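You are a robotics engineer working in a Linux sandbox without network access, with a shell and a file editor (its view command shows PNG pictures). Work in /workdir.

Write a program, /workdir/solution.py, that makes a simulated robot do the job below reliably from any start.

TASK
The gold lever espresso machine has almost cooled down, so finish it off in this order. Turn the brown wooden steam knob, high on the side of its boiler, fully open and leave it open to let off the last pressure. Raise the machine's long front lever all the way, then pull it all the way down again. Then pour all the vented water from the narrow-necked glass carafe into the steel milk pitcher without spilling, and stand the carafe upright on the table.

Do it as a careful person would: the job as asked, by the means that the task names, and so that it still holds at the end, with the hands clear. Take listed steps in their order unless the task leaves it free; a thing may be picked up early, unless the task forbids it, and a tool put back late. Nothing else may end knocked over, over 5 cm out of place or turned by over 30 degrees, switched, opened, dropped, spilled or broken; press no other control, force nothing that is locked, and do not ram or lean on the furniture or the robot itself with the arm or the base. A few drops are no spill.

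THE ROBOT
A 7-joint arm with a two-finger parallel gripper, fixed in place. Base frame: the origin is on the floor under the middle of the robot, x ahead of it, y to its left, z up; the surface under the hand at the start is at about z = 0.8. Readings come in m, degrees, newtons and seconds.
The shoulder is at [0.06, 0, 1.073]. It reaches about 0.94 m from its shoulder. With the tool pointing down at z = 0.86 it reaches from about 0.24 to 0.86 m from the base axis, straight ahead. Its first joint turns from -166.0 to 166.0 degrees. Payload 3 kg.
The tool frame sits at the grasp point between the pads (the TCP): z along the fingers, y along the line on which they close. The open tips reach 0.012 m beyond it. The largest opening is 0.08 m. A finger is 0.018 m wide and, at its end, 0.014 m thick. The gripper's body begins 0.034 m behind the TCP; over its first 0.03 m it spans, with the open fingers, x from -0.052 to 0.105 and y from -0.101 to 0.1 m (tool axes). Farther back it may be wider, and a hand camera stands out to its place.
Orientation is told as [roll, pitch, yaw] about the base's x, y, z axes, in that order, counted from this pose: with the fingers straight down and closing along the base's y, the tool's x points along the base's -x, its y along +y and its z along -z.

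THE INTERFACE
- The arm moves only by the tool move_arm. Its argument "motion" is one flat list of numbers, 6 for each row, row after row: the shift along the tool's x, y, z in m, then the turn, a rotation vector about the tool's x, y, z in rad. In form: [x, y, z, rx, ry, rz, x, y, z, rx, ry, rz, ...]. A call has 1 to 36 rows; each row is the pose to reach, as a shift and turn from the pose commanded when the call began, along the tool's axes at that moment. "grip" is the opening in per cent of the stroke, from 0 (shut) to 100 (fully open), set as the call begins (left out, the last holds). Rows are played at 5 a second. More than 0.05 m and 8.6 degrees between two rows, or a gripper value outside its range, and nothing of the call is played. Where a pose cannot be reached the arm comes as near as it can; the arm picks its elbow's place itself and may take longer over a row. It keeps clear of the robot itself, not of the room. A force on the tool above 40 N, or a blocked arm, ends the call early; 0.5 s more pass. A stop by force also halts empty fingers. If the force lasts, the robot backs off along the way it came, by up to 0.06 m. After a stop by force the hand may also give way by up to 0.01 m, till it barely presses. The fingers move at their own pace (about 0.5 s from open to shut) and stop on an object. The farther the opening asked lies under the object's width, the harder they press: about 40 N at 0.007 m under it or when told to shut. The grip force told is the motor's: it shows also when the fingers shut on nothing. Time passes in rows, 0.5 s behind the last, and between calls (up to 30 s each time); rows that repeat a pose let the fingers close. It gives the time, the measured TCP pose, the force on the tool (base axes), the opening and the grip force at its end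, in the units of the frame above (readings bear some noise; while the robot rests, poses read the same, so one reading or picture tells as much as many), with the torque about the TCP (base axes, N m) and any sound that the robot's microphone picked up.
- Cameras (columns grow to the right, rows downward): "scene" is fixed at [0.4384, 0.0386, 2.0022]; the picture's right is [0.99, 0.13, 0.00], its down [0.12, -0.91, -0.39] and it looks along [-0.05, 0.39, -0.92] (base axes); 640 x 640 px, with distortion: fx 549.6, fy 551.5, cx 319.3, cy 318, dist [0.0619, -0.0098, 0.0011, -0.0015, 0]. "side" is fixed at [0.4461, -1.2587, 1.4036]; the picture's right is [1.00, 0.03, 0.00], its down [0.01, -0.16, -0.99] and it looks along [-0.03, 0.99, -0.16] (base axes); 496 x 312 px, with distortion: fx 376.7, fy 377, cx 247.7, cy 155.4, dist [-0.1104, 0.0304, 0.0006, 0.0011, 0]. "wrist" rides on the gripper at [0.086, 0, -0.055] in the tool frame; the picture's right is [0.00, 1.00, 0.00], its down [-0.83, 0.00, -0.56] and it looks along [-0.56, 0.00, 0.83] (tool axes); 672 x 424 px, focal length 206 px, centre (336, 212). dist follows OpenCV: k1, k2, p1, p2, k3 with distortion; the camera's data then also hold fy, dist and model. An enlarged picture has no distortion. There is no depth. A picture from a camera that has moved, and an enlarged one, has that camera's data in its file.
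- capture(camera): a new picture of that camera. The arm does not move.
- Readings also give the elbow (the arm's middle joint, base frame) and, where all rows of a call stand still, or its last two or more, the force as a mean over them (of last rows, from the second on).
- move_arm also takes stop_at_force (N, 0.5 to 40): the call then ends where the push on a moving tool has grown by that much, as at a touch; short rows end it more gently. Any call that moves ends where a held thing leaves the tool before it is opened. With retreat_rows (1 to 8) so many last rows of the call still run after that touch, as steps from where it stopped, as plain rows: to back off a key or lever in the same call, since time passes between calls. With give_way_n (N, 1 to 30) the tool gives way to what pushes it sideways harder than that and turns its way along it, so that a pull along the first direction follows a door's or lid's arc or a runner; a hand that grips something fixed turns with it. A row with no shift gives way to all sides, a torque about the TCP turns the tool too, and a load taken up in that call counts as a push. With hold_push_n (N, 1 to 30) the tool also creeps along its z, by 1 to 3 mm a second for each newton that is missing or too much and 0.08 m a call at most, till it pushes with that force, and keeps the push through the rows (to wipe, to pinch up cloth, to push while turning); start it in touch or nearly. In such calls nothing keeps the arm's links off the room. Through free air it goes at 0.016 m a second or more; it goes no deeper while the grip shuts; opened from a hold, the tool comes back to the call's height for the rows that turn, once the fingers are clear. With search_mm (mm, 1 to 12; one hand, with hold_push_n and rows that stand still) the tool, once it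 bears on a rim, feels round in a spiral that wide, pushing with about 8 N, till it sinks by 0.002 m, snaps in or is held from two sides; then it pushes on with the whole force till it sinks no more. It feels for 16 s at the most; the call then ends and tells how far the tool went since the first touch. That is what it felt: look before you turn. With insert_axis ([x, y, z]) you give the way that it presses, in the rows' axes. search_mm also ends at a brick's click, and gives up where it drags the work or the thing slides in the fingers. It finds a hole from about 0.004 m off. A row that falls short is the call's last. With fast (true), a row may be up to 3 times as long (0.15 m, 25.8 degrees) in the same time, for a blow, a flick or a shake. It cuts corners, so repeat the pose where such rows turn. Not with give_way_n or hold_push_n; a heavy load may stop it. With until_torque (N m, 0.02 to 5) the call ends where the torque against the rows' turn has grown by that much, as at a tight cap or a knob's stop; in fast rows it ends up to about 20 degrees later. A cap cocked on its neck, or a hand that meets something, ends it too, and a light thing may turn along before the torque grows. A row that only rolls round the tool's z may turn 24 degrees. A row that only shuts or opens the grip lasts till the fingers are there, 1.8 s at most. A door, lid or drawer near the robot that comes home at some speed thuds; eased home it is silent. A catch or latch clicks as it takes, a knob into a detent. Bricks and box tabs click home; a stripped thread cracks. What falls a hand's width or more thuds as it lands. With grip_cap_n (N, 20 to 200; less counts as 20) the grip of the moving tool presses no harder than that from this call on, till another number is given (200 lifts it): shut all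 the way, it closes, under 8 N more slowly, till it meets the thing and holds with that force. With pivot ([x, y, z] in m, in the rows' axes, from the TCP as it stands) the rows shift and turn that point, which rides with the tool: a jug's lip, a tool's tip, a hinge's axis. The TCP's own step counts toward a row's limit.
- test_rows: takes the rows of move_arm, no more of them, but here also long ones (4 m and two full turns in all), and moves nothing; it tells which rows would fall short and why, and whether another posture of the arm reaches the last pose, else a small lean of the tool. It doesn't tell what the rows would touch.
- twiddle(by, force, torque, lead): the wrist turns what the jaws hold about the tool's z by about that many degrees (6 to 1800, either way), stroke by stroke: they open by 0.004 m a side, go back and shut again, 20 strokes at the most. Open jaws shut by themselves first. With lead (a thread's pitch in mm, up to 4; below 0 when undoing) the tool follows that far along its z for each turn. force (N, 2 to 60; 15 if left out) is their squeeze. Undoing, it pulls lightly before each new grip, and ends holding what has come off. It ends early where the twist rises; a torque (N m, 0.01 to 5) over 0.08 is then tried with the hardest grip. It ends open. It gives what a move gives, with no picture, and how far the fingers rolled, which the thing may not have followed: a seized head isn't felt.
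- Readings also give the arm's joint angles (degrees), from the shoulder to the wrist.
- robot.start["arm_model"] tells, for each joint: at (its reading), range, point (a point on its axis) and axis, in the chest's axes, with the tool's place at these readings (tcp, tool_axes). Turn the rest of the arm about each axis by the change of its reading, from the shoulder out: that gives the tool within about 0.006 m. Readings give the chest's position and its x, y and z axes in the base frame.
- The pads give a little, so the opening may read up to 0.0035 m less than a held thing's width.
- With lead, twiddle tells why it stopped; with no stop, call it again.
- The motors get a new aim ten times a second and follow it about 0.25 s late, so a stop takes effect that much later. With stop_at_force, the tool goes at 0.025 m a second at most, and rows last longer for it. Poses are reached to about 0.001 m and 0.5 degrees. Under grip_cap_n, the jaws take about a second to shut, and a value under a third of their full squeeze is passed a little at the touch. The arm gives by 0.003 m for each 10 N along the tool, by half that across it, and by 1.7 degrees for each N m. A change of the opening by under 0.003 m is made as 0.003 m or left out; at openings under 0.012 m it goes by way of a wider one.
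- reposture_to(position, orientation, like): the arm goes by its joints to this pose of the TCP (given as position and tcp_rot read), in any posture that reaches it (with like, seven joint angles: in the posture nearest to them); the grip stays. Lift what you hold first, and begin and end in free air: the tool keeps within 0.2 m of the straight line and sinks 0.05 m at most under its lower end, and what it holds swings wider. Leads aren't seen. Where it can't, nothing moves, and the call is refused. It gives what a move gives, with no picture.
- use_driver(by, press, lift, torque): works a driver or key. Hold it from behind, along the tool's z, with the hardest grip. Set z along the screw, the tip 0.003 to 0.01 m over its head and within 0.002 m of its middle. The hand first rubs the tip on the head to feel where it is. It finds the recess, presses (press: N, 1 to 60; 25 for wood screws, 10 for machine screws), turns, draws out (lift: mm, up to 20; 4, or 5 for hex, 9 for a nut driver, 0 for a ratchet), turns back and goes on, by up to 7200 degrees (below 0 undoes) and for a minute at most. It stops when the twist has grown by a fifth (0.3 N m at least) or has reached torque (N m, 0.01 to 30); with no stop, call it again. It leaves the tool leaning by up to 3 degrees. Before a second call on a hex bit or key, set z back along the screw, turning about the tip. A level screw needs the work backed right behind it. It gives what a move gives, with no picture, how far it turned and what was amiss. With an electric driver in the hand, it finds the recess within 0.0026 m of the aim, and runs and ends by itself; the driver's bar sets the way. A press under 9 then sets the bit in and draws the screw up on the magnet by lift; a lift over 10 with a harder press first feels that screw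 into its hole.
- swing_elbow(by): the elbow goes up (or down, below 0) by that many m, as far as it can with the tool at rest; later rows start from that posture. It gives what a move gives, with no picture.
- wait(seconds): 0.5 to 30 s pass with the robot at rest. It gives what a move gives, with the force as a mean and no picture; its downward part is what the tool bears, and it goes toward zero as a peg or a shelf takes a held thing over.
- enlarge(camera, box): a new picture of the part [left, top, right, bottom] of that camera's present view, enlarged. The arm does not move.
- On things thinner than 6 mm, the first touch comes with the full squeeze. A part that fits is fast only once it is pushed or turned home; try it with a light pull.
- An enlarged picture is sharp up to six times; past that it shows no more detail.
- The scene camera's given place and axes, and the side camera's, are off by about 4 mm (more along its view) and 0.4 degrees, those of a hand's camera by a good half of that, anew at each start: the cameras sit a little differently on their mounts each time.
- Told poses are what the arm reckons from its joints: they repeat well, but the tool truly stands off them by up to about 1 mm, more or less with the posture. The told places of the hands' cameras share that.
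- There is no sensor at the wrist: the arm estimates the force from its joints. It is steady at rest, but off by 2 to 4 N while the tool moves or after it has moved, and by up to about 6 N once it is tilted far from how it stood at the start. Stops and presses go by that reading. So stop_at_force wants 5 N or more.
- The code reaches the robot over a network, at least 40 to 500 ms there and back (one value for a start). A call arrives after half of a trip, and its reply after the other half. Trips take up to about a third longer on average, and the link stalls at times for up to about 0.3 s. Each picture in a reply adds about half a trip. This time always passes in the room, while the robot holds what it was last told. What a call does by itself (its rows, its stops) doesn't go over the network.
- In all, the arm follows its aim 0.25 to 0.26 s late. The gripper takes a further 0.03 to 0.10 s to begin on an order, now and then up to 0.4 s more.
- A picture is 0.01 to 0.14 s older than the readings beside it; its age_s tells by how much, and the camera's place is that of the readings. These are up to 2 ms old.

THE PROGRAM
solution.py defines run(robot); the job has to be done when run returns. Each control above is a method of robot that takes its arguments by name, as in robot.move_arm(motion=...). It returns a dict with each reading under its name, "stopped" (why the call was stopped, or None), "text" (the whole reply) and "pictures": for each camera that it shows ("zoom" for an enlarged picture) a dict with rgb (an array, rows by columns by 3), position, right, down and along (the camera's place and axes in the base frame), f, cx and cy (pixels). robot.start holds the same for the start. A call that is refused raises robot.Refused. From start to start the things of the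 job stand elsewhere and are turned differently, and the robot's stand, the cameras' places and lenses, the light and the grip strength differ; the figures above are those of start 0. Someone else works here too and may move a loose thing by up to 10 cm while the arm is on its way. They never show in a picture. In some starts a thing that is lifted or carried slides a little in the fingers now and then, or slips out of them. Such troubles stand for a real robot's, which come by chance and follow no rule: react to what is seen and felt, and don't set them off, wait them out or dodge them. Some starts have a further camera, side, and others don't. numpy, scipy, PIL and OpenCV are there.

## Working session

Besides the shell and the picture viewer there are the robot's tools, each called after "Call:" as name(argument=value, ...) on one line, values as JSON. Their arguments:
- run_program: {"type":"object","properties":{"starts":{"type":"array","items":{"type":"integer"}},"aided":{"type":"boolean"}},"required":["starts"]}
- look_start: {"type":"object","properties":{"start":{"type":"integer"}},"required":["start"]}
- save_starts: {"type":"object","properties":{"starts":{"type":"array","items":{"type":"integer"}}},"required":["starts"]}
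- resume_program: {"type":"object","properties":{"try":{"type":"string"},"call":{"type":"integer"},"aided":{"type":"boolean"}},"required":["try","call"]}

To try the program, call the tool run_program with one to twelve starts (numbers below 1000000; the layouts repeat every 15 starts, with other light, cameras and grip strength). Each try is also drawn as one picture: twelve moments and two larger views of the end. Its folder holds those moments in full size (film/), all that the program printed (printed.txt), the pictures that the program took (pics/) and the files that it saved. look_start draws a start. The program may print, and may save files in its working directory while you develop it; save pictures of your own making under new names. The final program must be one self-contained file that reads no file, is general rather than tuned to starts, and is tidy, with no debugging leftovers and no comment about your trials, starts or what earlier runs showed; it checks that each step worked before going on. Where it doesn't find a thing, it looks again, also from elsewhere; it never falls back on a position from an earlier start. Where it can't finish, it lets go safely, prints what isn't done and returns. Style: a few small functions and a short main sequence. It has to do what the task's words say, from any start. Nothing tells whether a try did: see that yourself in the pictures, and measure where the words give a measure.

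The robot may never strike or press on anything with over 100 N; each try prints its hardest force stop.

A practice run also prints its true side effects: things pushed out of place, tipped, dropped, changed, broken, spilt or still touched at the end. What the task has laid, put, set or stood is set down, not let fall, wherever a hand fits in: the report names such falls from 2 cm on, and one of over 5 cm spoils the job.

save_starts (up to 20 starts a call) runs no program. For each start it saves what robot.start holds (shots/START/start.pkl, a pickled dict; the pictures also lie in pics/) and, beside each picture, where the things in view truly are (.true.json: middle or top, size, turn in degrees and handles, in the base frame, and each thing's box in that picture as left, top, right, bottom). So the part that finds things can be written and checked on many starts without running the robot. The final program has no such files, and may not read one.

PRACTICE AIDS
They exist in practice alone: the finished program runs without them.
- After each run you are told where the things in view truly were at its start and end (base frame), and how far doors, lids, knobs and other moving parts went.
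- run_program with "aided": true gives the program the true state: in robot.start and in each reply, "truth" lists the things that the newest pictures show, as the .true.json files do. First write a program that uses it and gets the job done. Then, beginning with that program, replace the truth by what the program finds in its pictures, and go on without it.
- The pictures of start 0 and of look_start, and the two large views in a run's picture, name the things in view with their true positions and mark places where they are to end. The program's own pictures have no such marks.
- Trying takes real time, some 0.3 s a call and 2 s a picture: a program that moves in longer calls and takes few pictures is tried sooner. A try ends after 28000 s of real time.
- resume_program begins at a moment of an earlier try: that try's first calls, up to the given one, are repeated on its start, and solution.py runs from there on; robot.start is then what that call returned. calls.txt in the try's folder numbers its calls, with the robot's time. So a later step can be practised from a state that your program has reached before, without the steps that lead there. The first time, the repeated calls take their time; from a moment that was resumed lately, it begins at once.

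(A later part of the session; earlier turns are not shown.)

View /workdir/dev/m_scene_0.png

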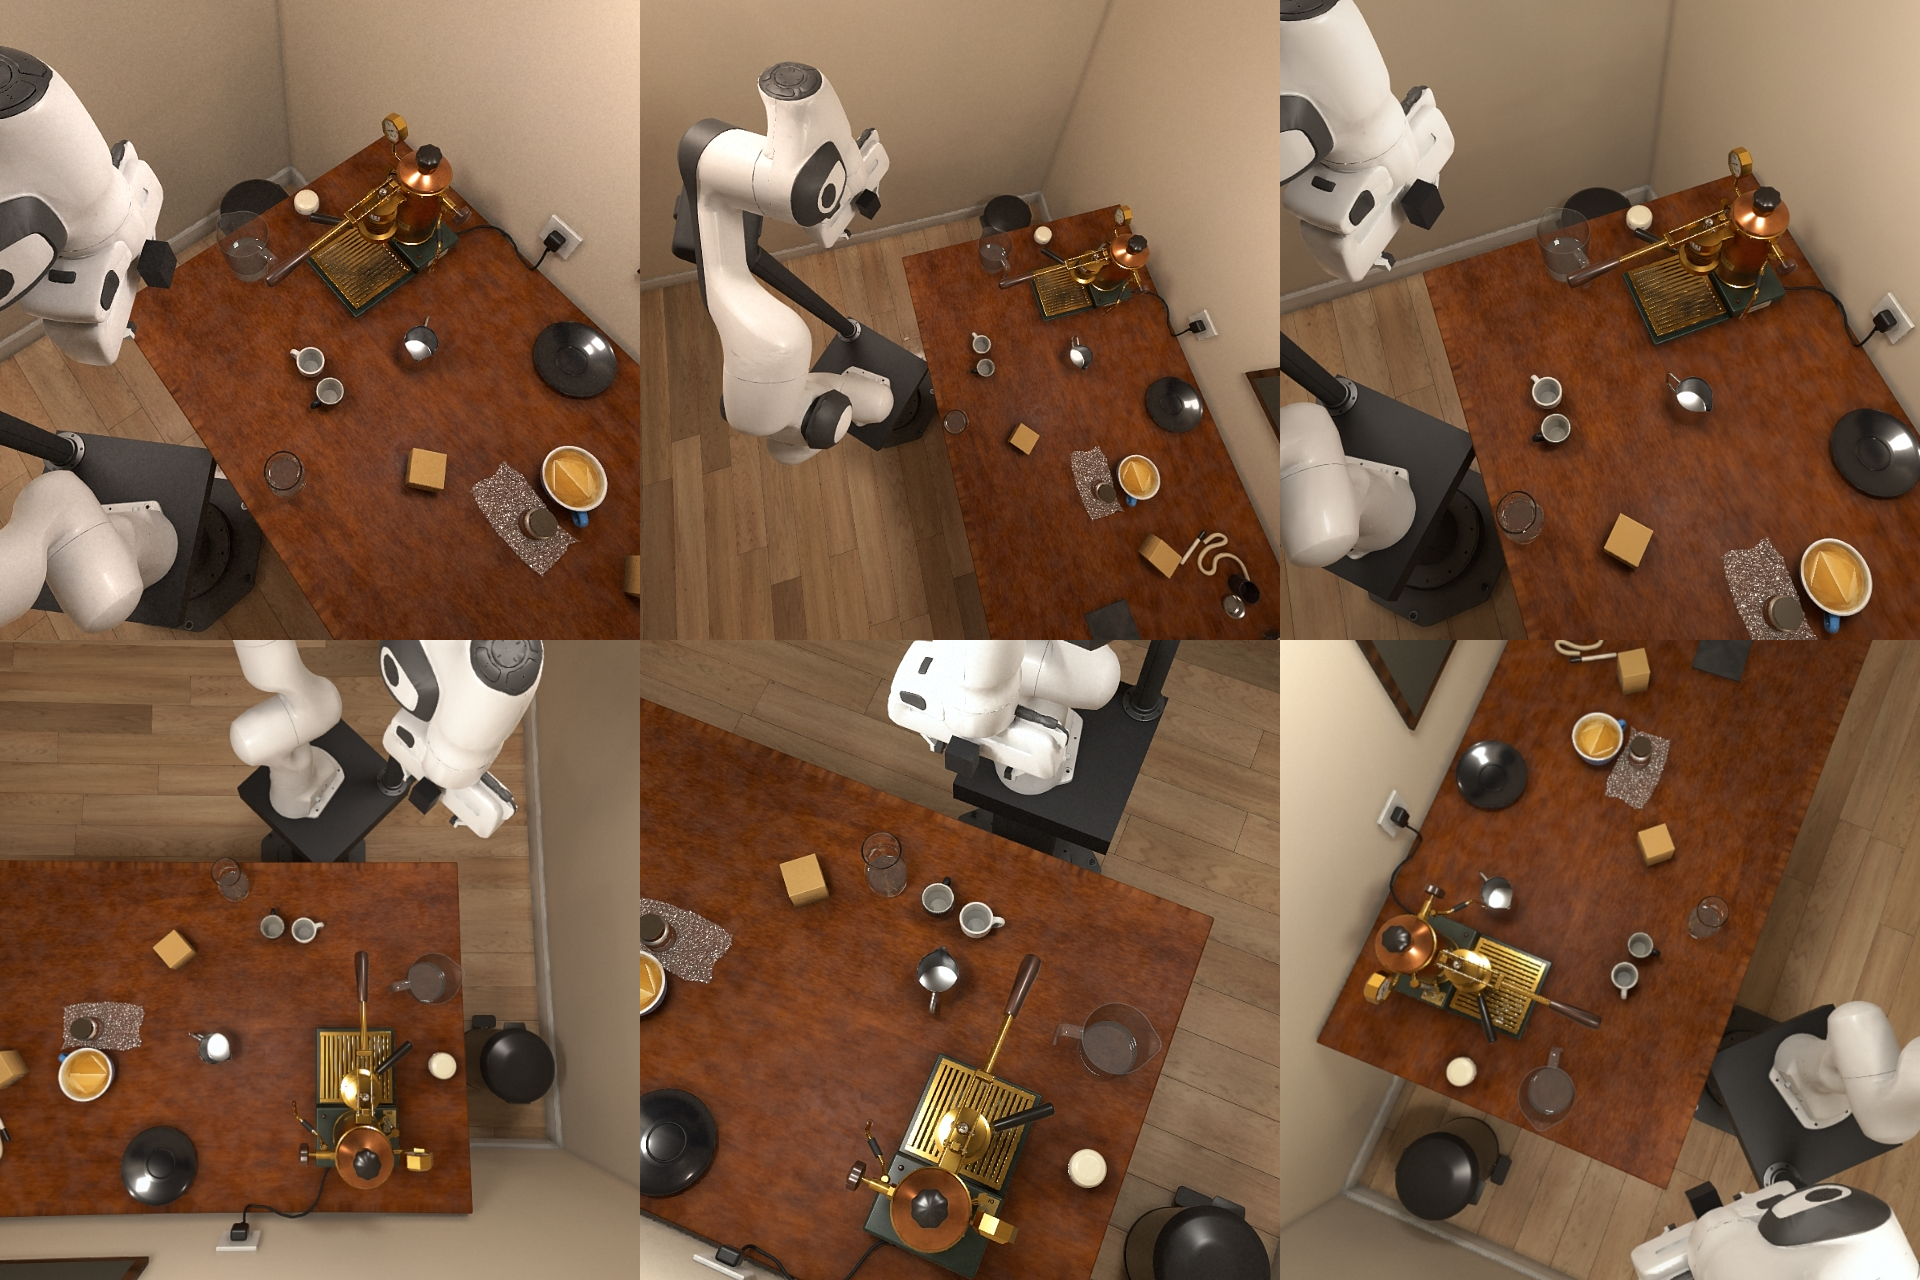

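View /workdir/dev/m_scene_6.png

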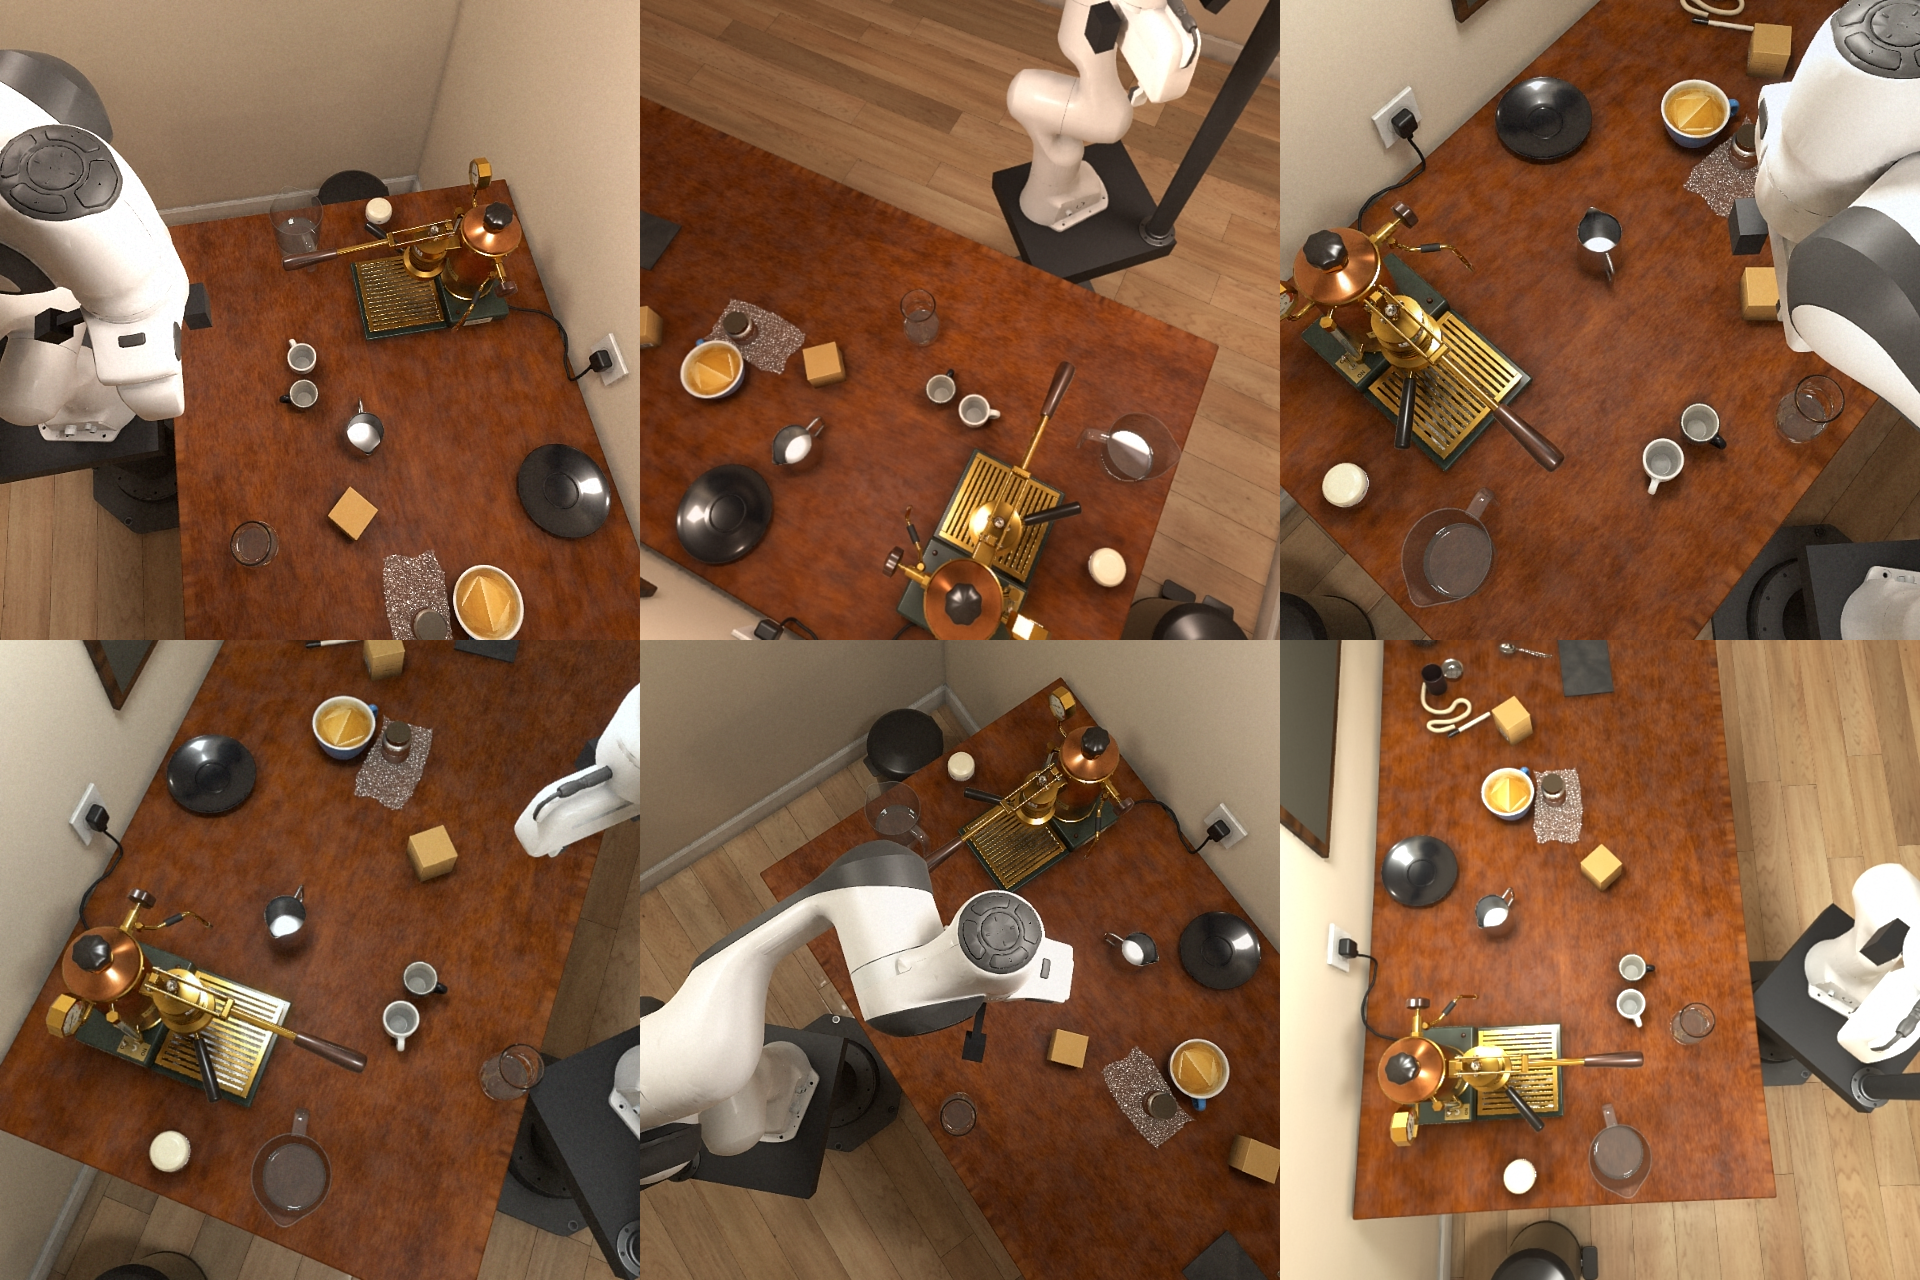

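View /workdir/dev/m_scene_12.png

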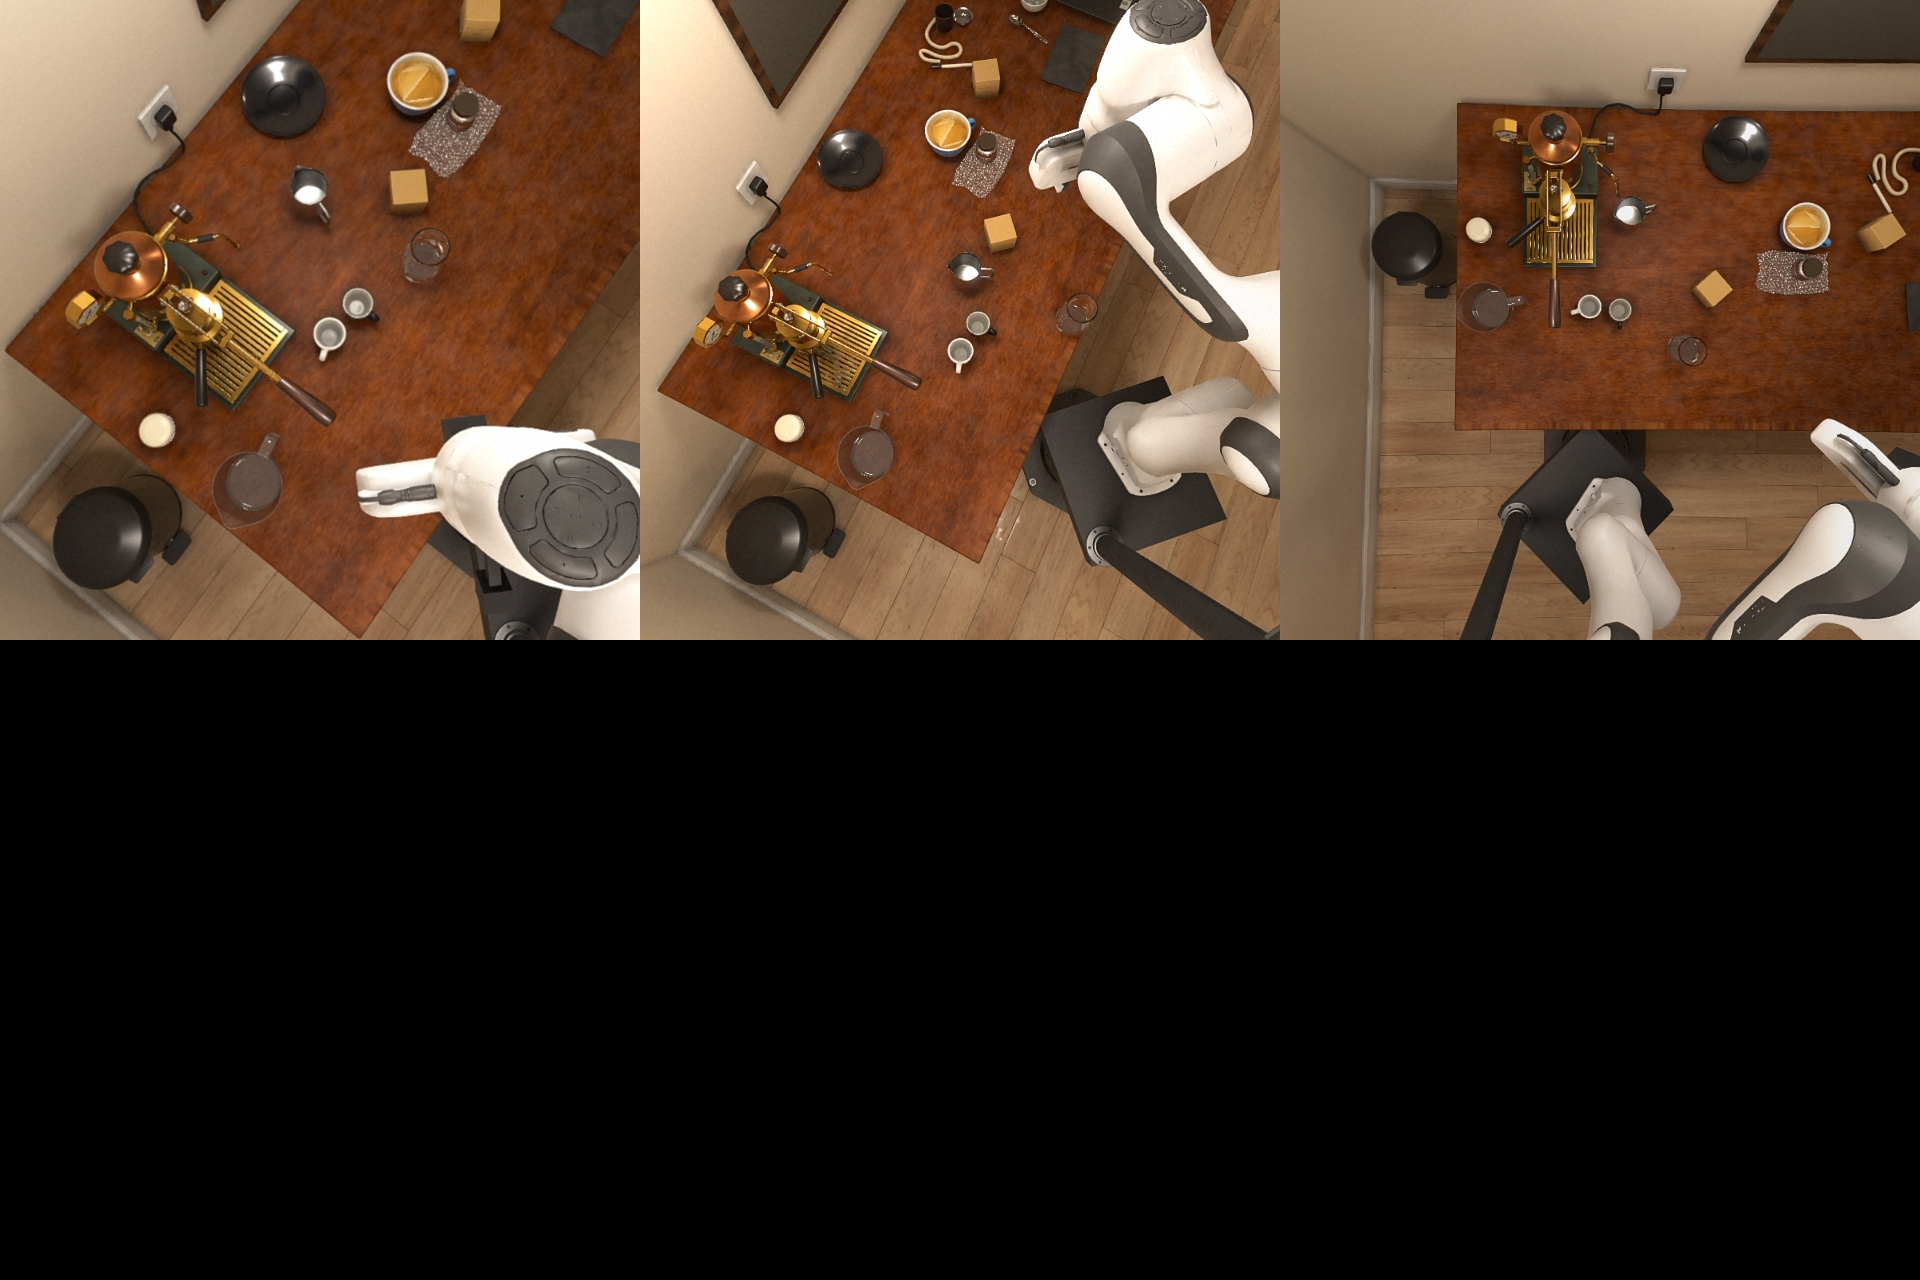

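```bash
cd /workdir; cat > solution.py <<'E'
import numpy as np
def run(robot):
    for cam,box in (('side',[215,130,315,230]),('side',[205,200,265,260]),('side',[265,190,315,240]),('scene',[350,100,490,280]),('scene',[250,440,320,510]),('scene',[385,310,455,380]),('wrist',[420,140,580,280])):
        r=robot.enlarge(camera=cam,box=box)
        print(r['text'])
        print({k:(v if k!='rgb' else v.shape) for k,v in r['pictures']['zoom'].items()})
        print(list(r.keys()), list(r['pictures']))
    r=robot.move_arm(motion=[0,0,0.01,0,0,0])
    print(r['text'], list(r['pictures']))
    r=robot.test_rows(motion=[-0.9,0,0.3,0,0,0])
    print(r)
E
```

```text
(no output)
```

Call:
run_program(starts=[0], aided=true)

```text
start 0: the program ran to its end; ended at 3 s after 9 calls; force stops 0; side effects: none; picture: runs/002_start0/film.png
truly, at the start (base frame, m): steam knob middle [0.636, 0.707, 1.028], turned to 0.0 degrees (shut 0.0, open 120.0); brew lever middle [0.337, 0.578, 1.048], turned to -0.0 degrees (shut 0.0, open 62.0); glass carafe middle [0.342, 0.166, 0.871], turned -41.0 degrees; milk pitcher middle [0.593, 0.491, 0.847], turned -101.0 degrees; wooden table top [0.812, 0.176, 0.8], turned -45.0 degrees
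truly, at the end (base frame, m): steam knob middle [0.636, 0.707, 1.028], turned to 0.0 degrees (shut 0.0, open 120.0); brew lever middle [0.337, 0.578, 1.048], turned to -0.0 degrees (shut 0.0, open 62.0); glass carafe middle [0.342, 0.166, 0.871], turned -41.0 degrees; milk pitcher middle [0.593, 0.491, 0.847], turned -101.0 degrees; wooden table top [0.812, 0.176, 0.8], turned -45.0 degrees
truly, parts that move: steam knob turns from 0 (shut) to 120 (open) degrees: 0 at the start, 0 to 0 on the way, 0 at the end; brew lever turns from 0 (shut) to 62 (open) degrees: -0 at the start, -0 to -0 on the way, -0 at the end
: 0.042, 'rgb': (640, 640, 3)}
['stopped', 'text', '9.18 times; it has an f, cx and cy of its own', 'truth', 'pictures'] ['zoom']
9.18 times; it has an f, cx and cy of its own
{'position': array([0.4384, 0.0386, 2.0022]), 'right': array([0.9909, 0.1347, 0.    ]), 'down': array([ 0.124 , -0.9122, -0.3906]), 'along': array([-0.0526,  0.387 , -0.9206]), 'f': 5044.4, 'cx': -602.3, 'cy': 73.8, 'age_s': 0.041, 'rgb': (640, 640, 3)}
['stopped', 'text', '9.18 times; it has an f, cx and cy of its own', 'truth', 'pictures'] ['zoom']
3.03 times; it has an f, cx and cy of its own
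{'position': array([0.1151, 0.2681, 1.5224]), 'right': array([ 5.e-04,  1.e+00, -2.e-04]), 'down': array([ 8.265e-01, -3.000e-04,  5.629e-01]), 'along': array([ 5.629e-01, -5.000e-04, -8.265e-01]), 'f': 624.3, 'cx': -160.7, 'cy': 218.1, 'age_s': 0.026, 'rgb': (424, 672, 3)}
['stopped', 'text', '3.03 times; it has an f, cx and cy of its own', 'truth', 'pictures'] ['zoom']
time_s: 2.9
position: [0.2015, 0.2688, 1.4576]
tcp_rot: [0.0, 0.0, 0.0]
ft_force: [3.1, 0.3, 1.4]
moment: [0.05, 0.19, 0.07]
width: 0.0799
finger_force: 0.1
joint angles: [47.1, -27.1, 8.1, 84.8, 4.4, 121.9, 56.6]
elbow: [0.0031, -0.0438, 1.3919]
joints allow a turn about the tool's z of: [60.0, -320.0]
chest position: [0.0002, 0.0, 1.0731]
chest axes: [[1.0, 0.0, 0.0], [0.0, 1.0, 0.0001], [0.0, -0.0001, 1.0]] []
{'stopped': None, 'text': 'would fall short: row 1 (row 1: the arm is stretched; short by 0.462 m and 0.0 degrees; no clear posture reaches the last pose from here)', 'would fall short': 'row 1 (row 1: the arm is stretched; short by 0.462 m and 0.0 degrees; no clear posture reaches the last pose from here)', 'truth': [{'name': 'steam knob', 'centre': [0.636, 0.707, 1.028], 'handles': [[0.637, 0.706, 1.028]], 'moves': 'turns', 'axis': [0.71, -0.71, 0.0], 'pivot': [0.622, 0.721, 1.028], 'now': 0.0, 'shut_open': [0.0, 120.0]}, {'name': 'brew lever', 'centre': [0.337, 0.578, 1.048], 'handles': [[0.295, 0.535, 1.04]], 'moves': 'turns', 'axis': [-0.71, 0.71, 0.0], 'pivot': [0.487, 0.728, 1.078], 'now': -0.0, 'shut_open': [0.0, 62.0]}, {'name': 'glass carafe', 'centre': [0.342, 0.166, 0.871], 'size': [0.083, 0.083, 0.141], 'yaw': -41.0, 'tilt': 0, 'foot_top_z': [0.8, 0.941]}, {'name': 'milk pitcher', 'centre': [0.593, 0.491, 0.847], 'size': [0.113, 0.077, 0.095], 'yaw': -101.0, 'tilt': 0, 'foot_top_z':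 [0.8, 0.895]}, {'name': 'wooden table', 'top': [0.812, 0.176, 0.8], 'size': [1.76, 0.838], 'yaw': -45.0}], 'pictures': {}}
```

```bash
cd /workdir; ls -R runs | head -60; cat runs/002_start0/calls.txt; cat > dev/mont.py <<'E'
import sys
from PIL import Image
def mont(out, files, n=3, scale=1.0):
    ims=[Image.open(f).convert('RGB') for f in files]
    w=max(i.width for i in ims);h=max(i.height for i in ims)
    r=(len(ims)+n-1)//n
    M=Image.new('RGB',(w*n,h*r))
    for i,im in enumerate(ims): M.paste(im,((i%n)*w,(i//n)*h))
    if scale!=1: M=M.resize((int(M.width*scale),int(M.height*scale)),Image.LANCZOS)
    M.save(out)
if __name__=='__main__':
    mont(sys.argv[1], sys.argv[4:], int(sys.argv[2]), float(sys.argv[3]))
E
python3 dev/mont.py dev/a.png 3 1 $(ls runs/002_start0/pics/*zoom*.png | head -6)
```

```text
runs:
002_start0

runs/002_start0:
calls.txt
film
film.png
pics
printed.txt
solution.py

runs/002_start0/film:
00_0s.png
01_0s.png
02_0s.png
03_0s.png
04_0s.png
05_0s.png
06_3s.png
07_3s.png
08_3s.png
09_3s.png
10_3s.png
11_3s.png

runs/002_start0/pics:
000_scene.json
000_scene.png
000_side.json
000_side.png
000_wrist.json
000_wrist.png
001_zoom.json
001_zoom.png
002_zoom.json
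002_zoom.png
003_zoom.json
003_zoom.png
004_zoom.json
004_zoom.png
005_zoom.json
005_zoom.png
006_zoom.json
006_zoom.png
007_zoom.json
007_zoom.png
1 0.1 s enlarge
2 0.4 s enlarge
3 0.7 s enlarge
4 1.0 s enlarge
5 1.3 s enlarge
6 1.6 s enlarge
7 1.9 s enlarge
8 2.9 s move_arm
9 3.0 s test_rows
```

View /workdir/dev/a.png

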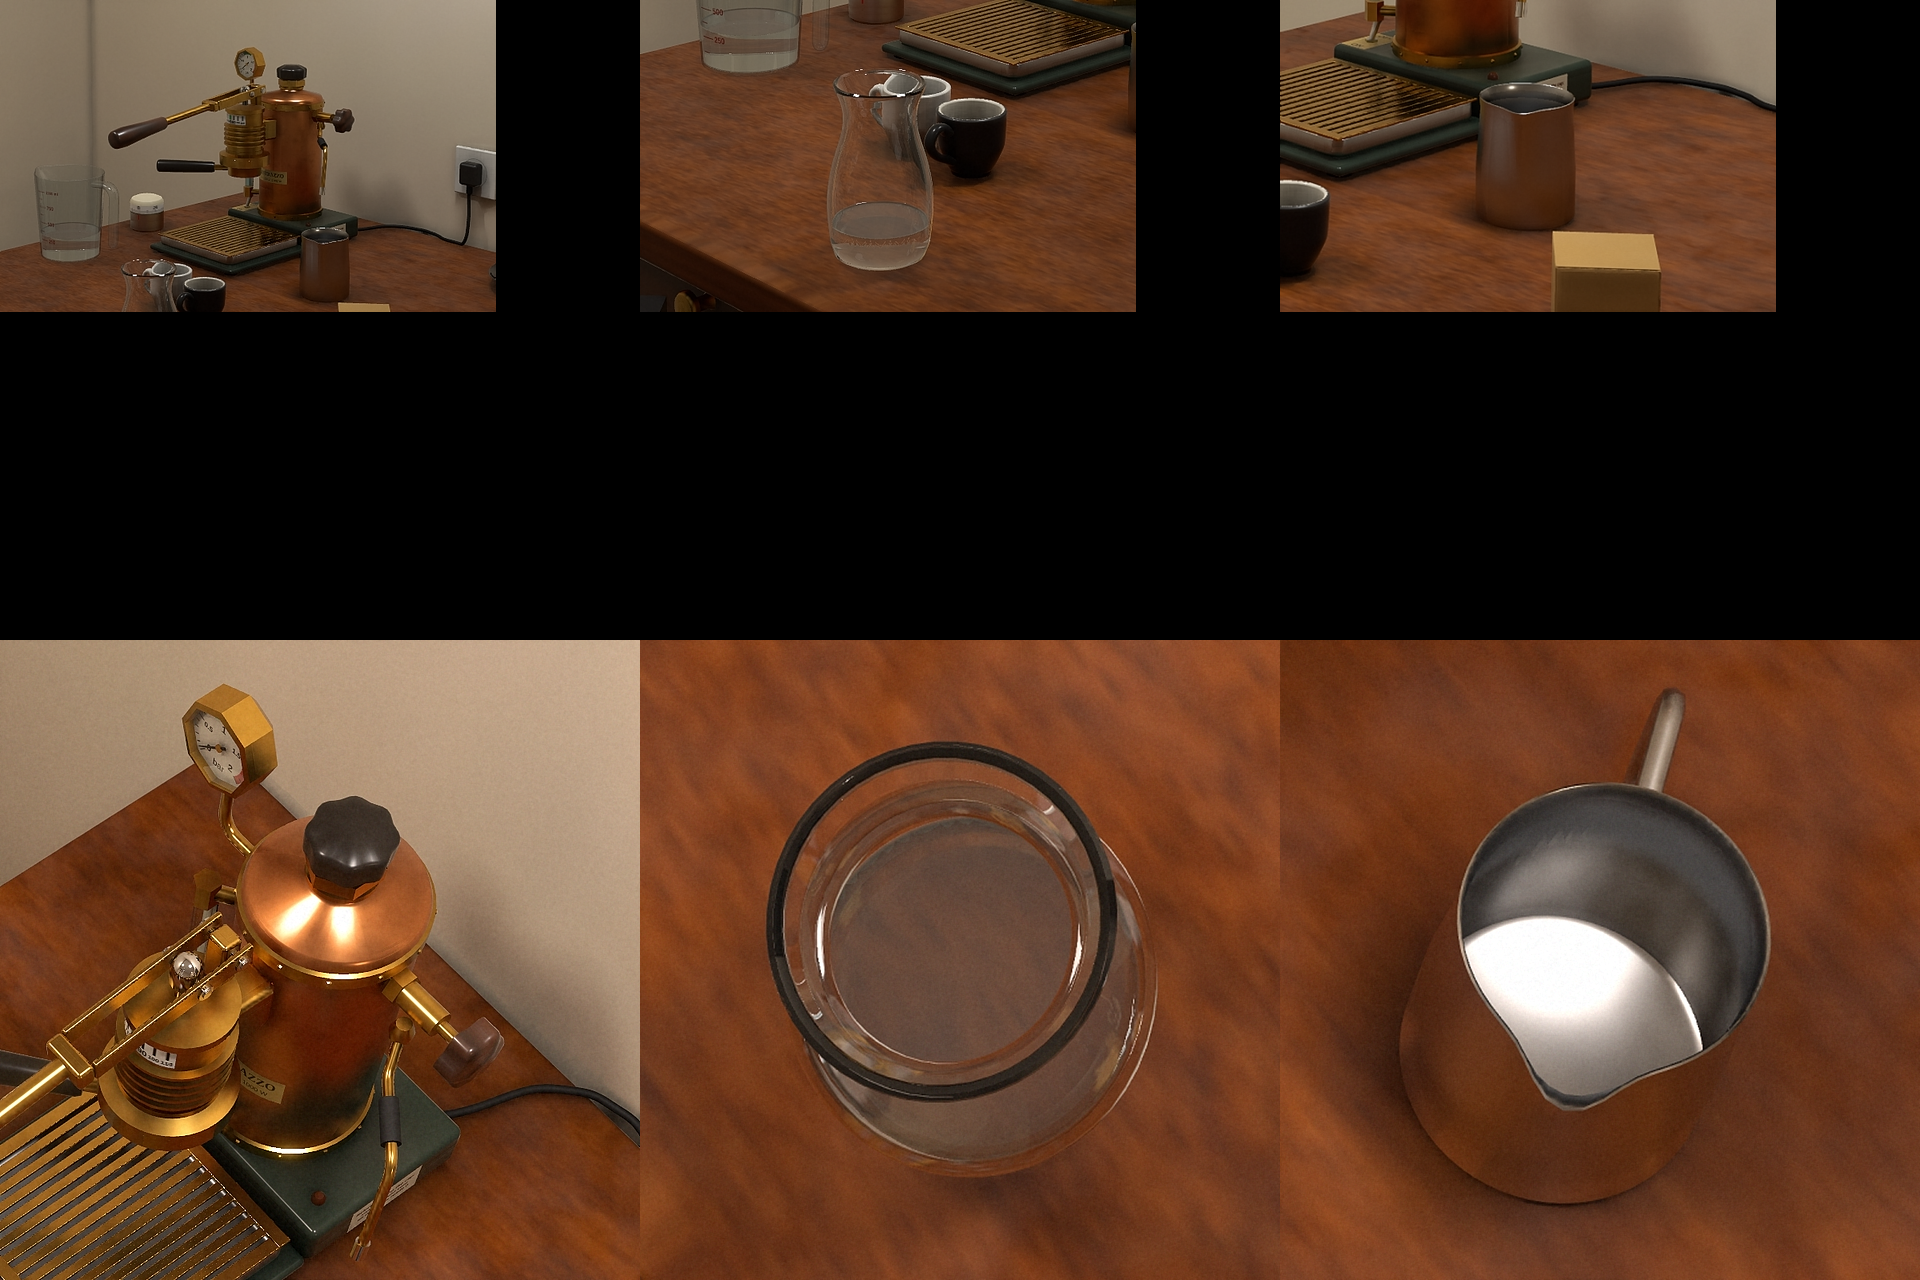

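```bash
cd /workdir; cat > dev/lib.py <<'E'
import numpy as np, cv2, pickle
from scipy.spatial.transform import Rotation as Rot
np.set_printoptions(precision=4, suppress=True, linewidth=200)
DOWN=np.diag([-1.,1.,-1.])
def unit(v):
    v=np.asarray(v,float); return v/np.linalg.norm(v,axis=-1,keepdims=True)
def turn(axis,deg): return Rot.from_rotvec(unit(axis)*np.radians(deg)).as_matrix()
def frame(z,x):
    z=unit(z); x=unit(np.asarray(x,float)-z*np.dot(x,z)); return np.column_stack([x,np.cross(z,x),z])
def pose_of(r): return np.array(r['position'],float), Rot.from_euler('xyz',r['tcp_rot'],degrees=True).as_matrix()@DOWN
def rpy(R): return [float(a) for a in Rot.from_matrix(R@DOWN).as_euler('xyz',degrees=True)]
def project(pic,P):
    d=np.asarray(P,float)-pic['position']
    z=d@np.asarray(pic['along']); x=d@np.asarray(pic['right'])/z; y=d@np.asarray(pic['down'])/z
    if pic.get('dist') is not None:
        k1,k2,p1,p2,k3=pic['dist']; r2=x*x+y*y; g=1+r2*(k1+r2*(k2+r2*k3))
        x,y=x*g+2*p1*x*y+p2*(r2+2*x*x), y*g+p1*(r2+2*y*y)+2*p2*x*y
    return np.stack([pic['cx']+pic['f']*x, pic['cy']+pic.get('fy',pic['f'])*y],-1)
def ray(pic,uv):
    uv=np.asarray(uv,float).reshape(-1,1,2)
    K=np.array([[pic['f'],0,pic['cx']],[0,pic.get('fy',pic['f']),pic['cy']],[0,0,1.]])
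    n=cv2.undistortPoints(uv,K,np.array(pic.get('dist',np.zeros(5)),float)).reshape(-1,2)
    return np.squeeze(unit(n[:,:1]*np.asarray(pic['right'])+n[:,1:]*np.asarray(pic['down'])+np.asarray(pic['along'])))
def triang(obs):
    A=np.zeros((3,3));b=np.zeros(3)
    for pic,uv in obs:
        d=ray(pic,uv); M=np.eye(3)-np.outer(d,d); A+=M; b+=M@np.asarray(pic['position'])
    return np.linalg.solve(A,b)
class Arm:
    def __init__(s,robot):
        s.robot=robot; s.r=robot.start; s.log=[]
    @property
    def pose(s): return pose_of(s.r)
    def rows(s,poses,**kw):
        p,R=s.pose; m=[]
        for q,Q in poses: m+=list(R.T@(q-p))+list(Rot.from_matrix(R.T@Q).as_rotvec())
        q0=s.r['joint angles']
        s.r=s.robot.move_arm(motion=[float(v) for v in m],**kw)
        s.log.append((q0,(p,R),poses,{k:v for k,v in s.r.items() if k not in('pictures',)}))
        return s.r
    def line(s,q,Q,step=0.04,ang=7,start=None):
        p,R=start or s.pose; rv=Rot.from_matrix(Q@R.T).as_rotvec()
        n=int(max(1,np.ceil(max(np.linalg.norm(q-p)/step,np.degrees(np.linalg.norm(rv))/ang))))
        return [(p+(q-p)*t,Rot.from_rotvec(rv*t).as_matrix()@R) for t in np.arange(1,n+1)/n]
    def follow(s,poses,**kw):
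        for i in range(0,len(poses),36):
            r=s.rows(poses[i:i+36],**kw)
            if r['stopped']: print('STOPPED',r['stopped']); break
        return r
    def go(s,q,Q,step=0.04,ang=7,**kw):
        return s.follow(s.line(np.asarray(q,float),Q,step,ang),**kw)
    def repost(s,q,Q,like=None):
        kw={} if like is None else {'like':[float(a) for a in like]}
        s.r=s.robot.reposture_to(position=[float(a) for a in q],orientation=rpy(Q),**kw); return s.r
    def show(s,tag=''):
        r=s.r; print(tag,'t',r['time_s'],'p',r['position'],'rot',r['tcp_rot'],'F',r['ft_force'],'M',r['moment'],'w',r['width'],'q',r['joint angles'],'stop',r['stopped'],r.get('sound',''))
    def cap(s,cam='wrist'): return s.robot.capture(camera=cam)['pictures'][cam]
    def zoom(s,pic,cam,P,size):
        uv=project(pic,P); h=0.5*size*pic['f']/np.dot(np.asarray(P)-pic['position'],pic['along'])
        H,W=pic['rgb'].shape[:2]
        box=[max(0,uv[0]-h),max(0,uv[1]-h),min(W,uv[0]+h),min(H,uv[1]+h)]
        return s.robot.enlarge(camera=cam,box=[int(round(b)) for b in box])['pictures']['zoom']
CAM_P=np.array([0.086,0,-0.055]); CAM_Z=unit([-0.5629,0,0.8265])
def look_pose(eye,target,up):
    """tool pose with wrist camera at eye looking at target; up = picture's up"""
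    C=frame(np.asarray(target,float)-eye,up); c=frame(CAM_Z,[1,0,0]); R=C@c.T
    return np.asarray(eye,float)-R@CAM_P,R
def thing(r,name): return next((t for t in r['truth'] if t['name']==name),None)
E
cat > dev/e1.py <<'E'
def run(robot):
    a=Arm(robot)
    side=robot.start['pictures']['side']
    p,R=a.pose
    print(robot.start['pictures']['side']['position'])
    p=np.array([0.45,-0.25,1.3])
    for yaw in (0,-90):
        a.go(p,turn([0,0,1],yaw)@DOWN); a.show()
        a.zoom(side,'side',p+[0,0,0.14],0.36)
    a.go([0.45,0,1.4],DOWN); a.show()
    K=np.array([0.9,0.0,1.028])
    for eye,tg,up in (([-0.3,-0.25,0.1],[-0.05,0.05,-0.03],[0,0,1]),([-0.12,-0.33,0.05],[-0.1,0.12,-0.03],[0,0,1]),([-0.35,-0.33,0.05],[-0.3,0.12,0],[0,0,1]),([-0.4,-0.02,0.2],[-0.05,0.05,-0.03],[0,0,1]),([-0.15,-0.05,0.3],[-0.05,0.05,-0.03],[1,0,0])):
        for flip in (-1,1):
            q,Q=look_pose(K+eye,K+tg,np.array(up)*flip)
            try:
                a.repost(q,Q); a.show(str(flip))
            except robot.Refused as e:
                print('refused',e); continue
            w=a.cap(); a.zoom(w,'wrist',K+tg,0.42); a.zoom(w,'wrist',K,0.13)
            break
    pickle.dump(a.log,open('log.pkl','wb'))
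E
cat dev/lib.py dev/e1.py > solution.py
```

```text
(no output)
```

Call:
run_program(starts=[6], aided=true)

```text
start 6: the program ran to its end; ended at 23 s after 24 calls; force stops 0; side effects: none; picture: runs/003_start6/film.png
truly, at the start (base frame, m): steam knob middle [0.9, 0.0, 1.028], turned to 0.0 degrees (shut 0.0, open 120.0); brew lever middle [0.597, 0.12, 1.048], turned to -0.0 degrees (shut 0.0, open 62.0); glass carafe middle [0.362, -0.36, 0.871], turned 26.0 degrees; milk pitcher middle [0.601, -0.176, 0.847], turned -93.0 degrees; wooden table top [0.649, -0.5, 0.8], turned -90.0 degrees
truly, at the end (base frame, m): steam knob middle [0.9, 0.0, 1.028], turned to 0.0 degrees (shut 0.0, open 120.0); brew lever middle [0.597, 0.12, 1.048], turned to -0.0 degrees (shut 0.0, open 62.0); glass carafe middle [0.362, -0.36, 0.871], turned 26.0 degrees; milk pitcher middle [0.601, -0.176, 0.847], turned -93.0 degrees; wooden table top [0.649, -0.5, 0.8], turned -90.0 degrees; piston rod middle [0.782, 0.12, 1.072], slid to -0.0 (shut 0.0, open 0.036); boiler cap middle [0.9, 0.12, 1.094], turned -90.0 degrees; steam wand middle [0.851, 0.004, 0.984], turned to -0.0 degrees (shut 0.0, open 55.0); portafilter middle [0.742, 0.168, 0.948], turned 130.0 degrees; lever espresso machine middle [0.813, 0.131, 0.967], turned -90.0 degrees; drip grate middle [0.745, 0.12, 0.831], turned -90.0 degrees; drip tray middle [0.745, 0.12, 0.821], turned -90.0 degrees
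truly, parts that move: steam knob turns from 0 (shut) to 120 (open) degrees: 0 at the start, 0 to 0 on the way, 0 at the end; brew lever turns from 0 (shut) to 62 (open) degrees: -0 at the start, -0 to -0 on the way, -0 at the end; steam wand turns from 0 (shut) to 55 (open) degrees: -0 at the start, -0 to -0 on the way, -0 at the end; piston rod slides from 0 (shut) to 36 (open) mm: -0 at the start, -0 to -0 on the way, -0 at the end; basket box lid turns from 0 (shut) to 150 (open) degrees: -0 at the start, -0 to -0 on the way, -0 at the end; gauge needle turns from 0 (shut) to 270 (open) degrees: 6.4 at the start, 6.4 to 6.4 on the way, 6.4 at the end
[ 0.3315 -1.319   1.4957]
 t 1.6 p [0.4497, -0.2505, 1.2994] rot [0.1, 0.2, 0.0] F [1.0, 1.0, -0.1] M [-0.23, 0.03, 0.05] w 0.0799 q [-15.5, -15.5, -14.2, 101.2, -3.8, 94.1, -29.4] stop None 
 t 5.0 p [0.4503, -0.2495, 1.3002] rot [0.3, -0.4, -90.0] F [-0.5, 1.5, -0.4] M [-0.12, -0.09, -0.06] w 0.0799 q [-25.3, -15.5, -6.0, 101.8, -1.7, 93.2, 58.9] stop None 
 t 8.3 p [0.4498, -0.0003, 1.4015] rot [0.2, 0.1, 0.1] F [1.1, 0.9, -1.2] M [-0.16, 0.13, -0.02] w 0.0799 q [-3.3, -19.8, 2.2, 89.5, 1.0, 110.4, -1.0] stop None 
-1 t 11.2 p [0.6654, -0.1725, 1.1362] rot [0.2, -37.5, 50.0] F [3.7, 1.9, 0.2] M [0.1, 0.24, -0.06] w 0.0799 q [-34.8, 7.0, 10.7, 106.2, 40.0, 62.3, -92.1] stop None 
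refused it found no way there; nothing moved
refused it found no way there; nothing moved
-1 t 13.5 p [0.5608, -0.2329, 1.1074] rot [0.1, -49.4, 83.4] F [3.0, 2.2, -0.8] M [0.18, 0.08, 0.27] w 0.0799 q [-63.6, 15.6, 27.3, 99.6, 34.7, 93.8, -125.3] stop None 
-1 t 16.8 p [0.5989, -0.0003, 1.2108] rot [-0.1, -23.0, 11.4] F [1.7, 0.3, -1.1] M [0.13, -0.02, -0.05] w 0.0799 q [-66.1, -31.4, 53.2, 121.3, 39.3, 61.1, -38.2] stop None 
refused it found no way there; nothing moved
1 t 22.5 p [0.7375, -0.0207, 1.2313] rot [-25.6, 47.6, 160.4] F [5.0, 0.9, 0.1] M [0.0, 0.44, -0.01] w 0.0799 q [88.6, -12.7, -87.1, 116.3, 6.1, 13.5, -181.6] stop None
```

```bash
cd /workdir; ls runs/003_start6 runs/003_start6/pics/*.png; cd runs/003_start6/pics; python3 ../../../dev/mont.py /workdir/dev/a.png 3 1 $(ls *zoom.png) $(ls *wrist.png | tail -2)
```

```text
runs/003_start6/pics/000_scene.png
runs/003_start6/pics/000_side.png
runs/003_start6/pics/000_wrist.png
runs/003_start6/pics/002_zoom.png
runs/003_start6/pics/004_zoom.png
runs/003_start6/pics/009_wrist.png
runs/003_start6/pics/010_zoom.png
runs/003_start6/pics/011_zoom.png
runs/003_start6/pics/015_wrist.png
runs/003_start6/pics/016_zoom.png
runs/003_start6/pics/017_zoom.png
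runs/003_start6/pics/020_wrist.png
runs/003_start6/pics/021_zoom.png
runs/003_start6/pics/022_zoom.png
runs/003_start6/pics/026_wrist.png
runs/003_start6/pics/027_zoom.png
runs/003_start6/pics/028_zoom.png

runs/003_start6:
calls.txt
film
film.png
log.pkl
pics
printed.txt
solution.py
```

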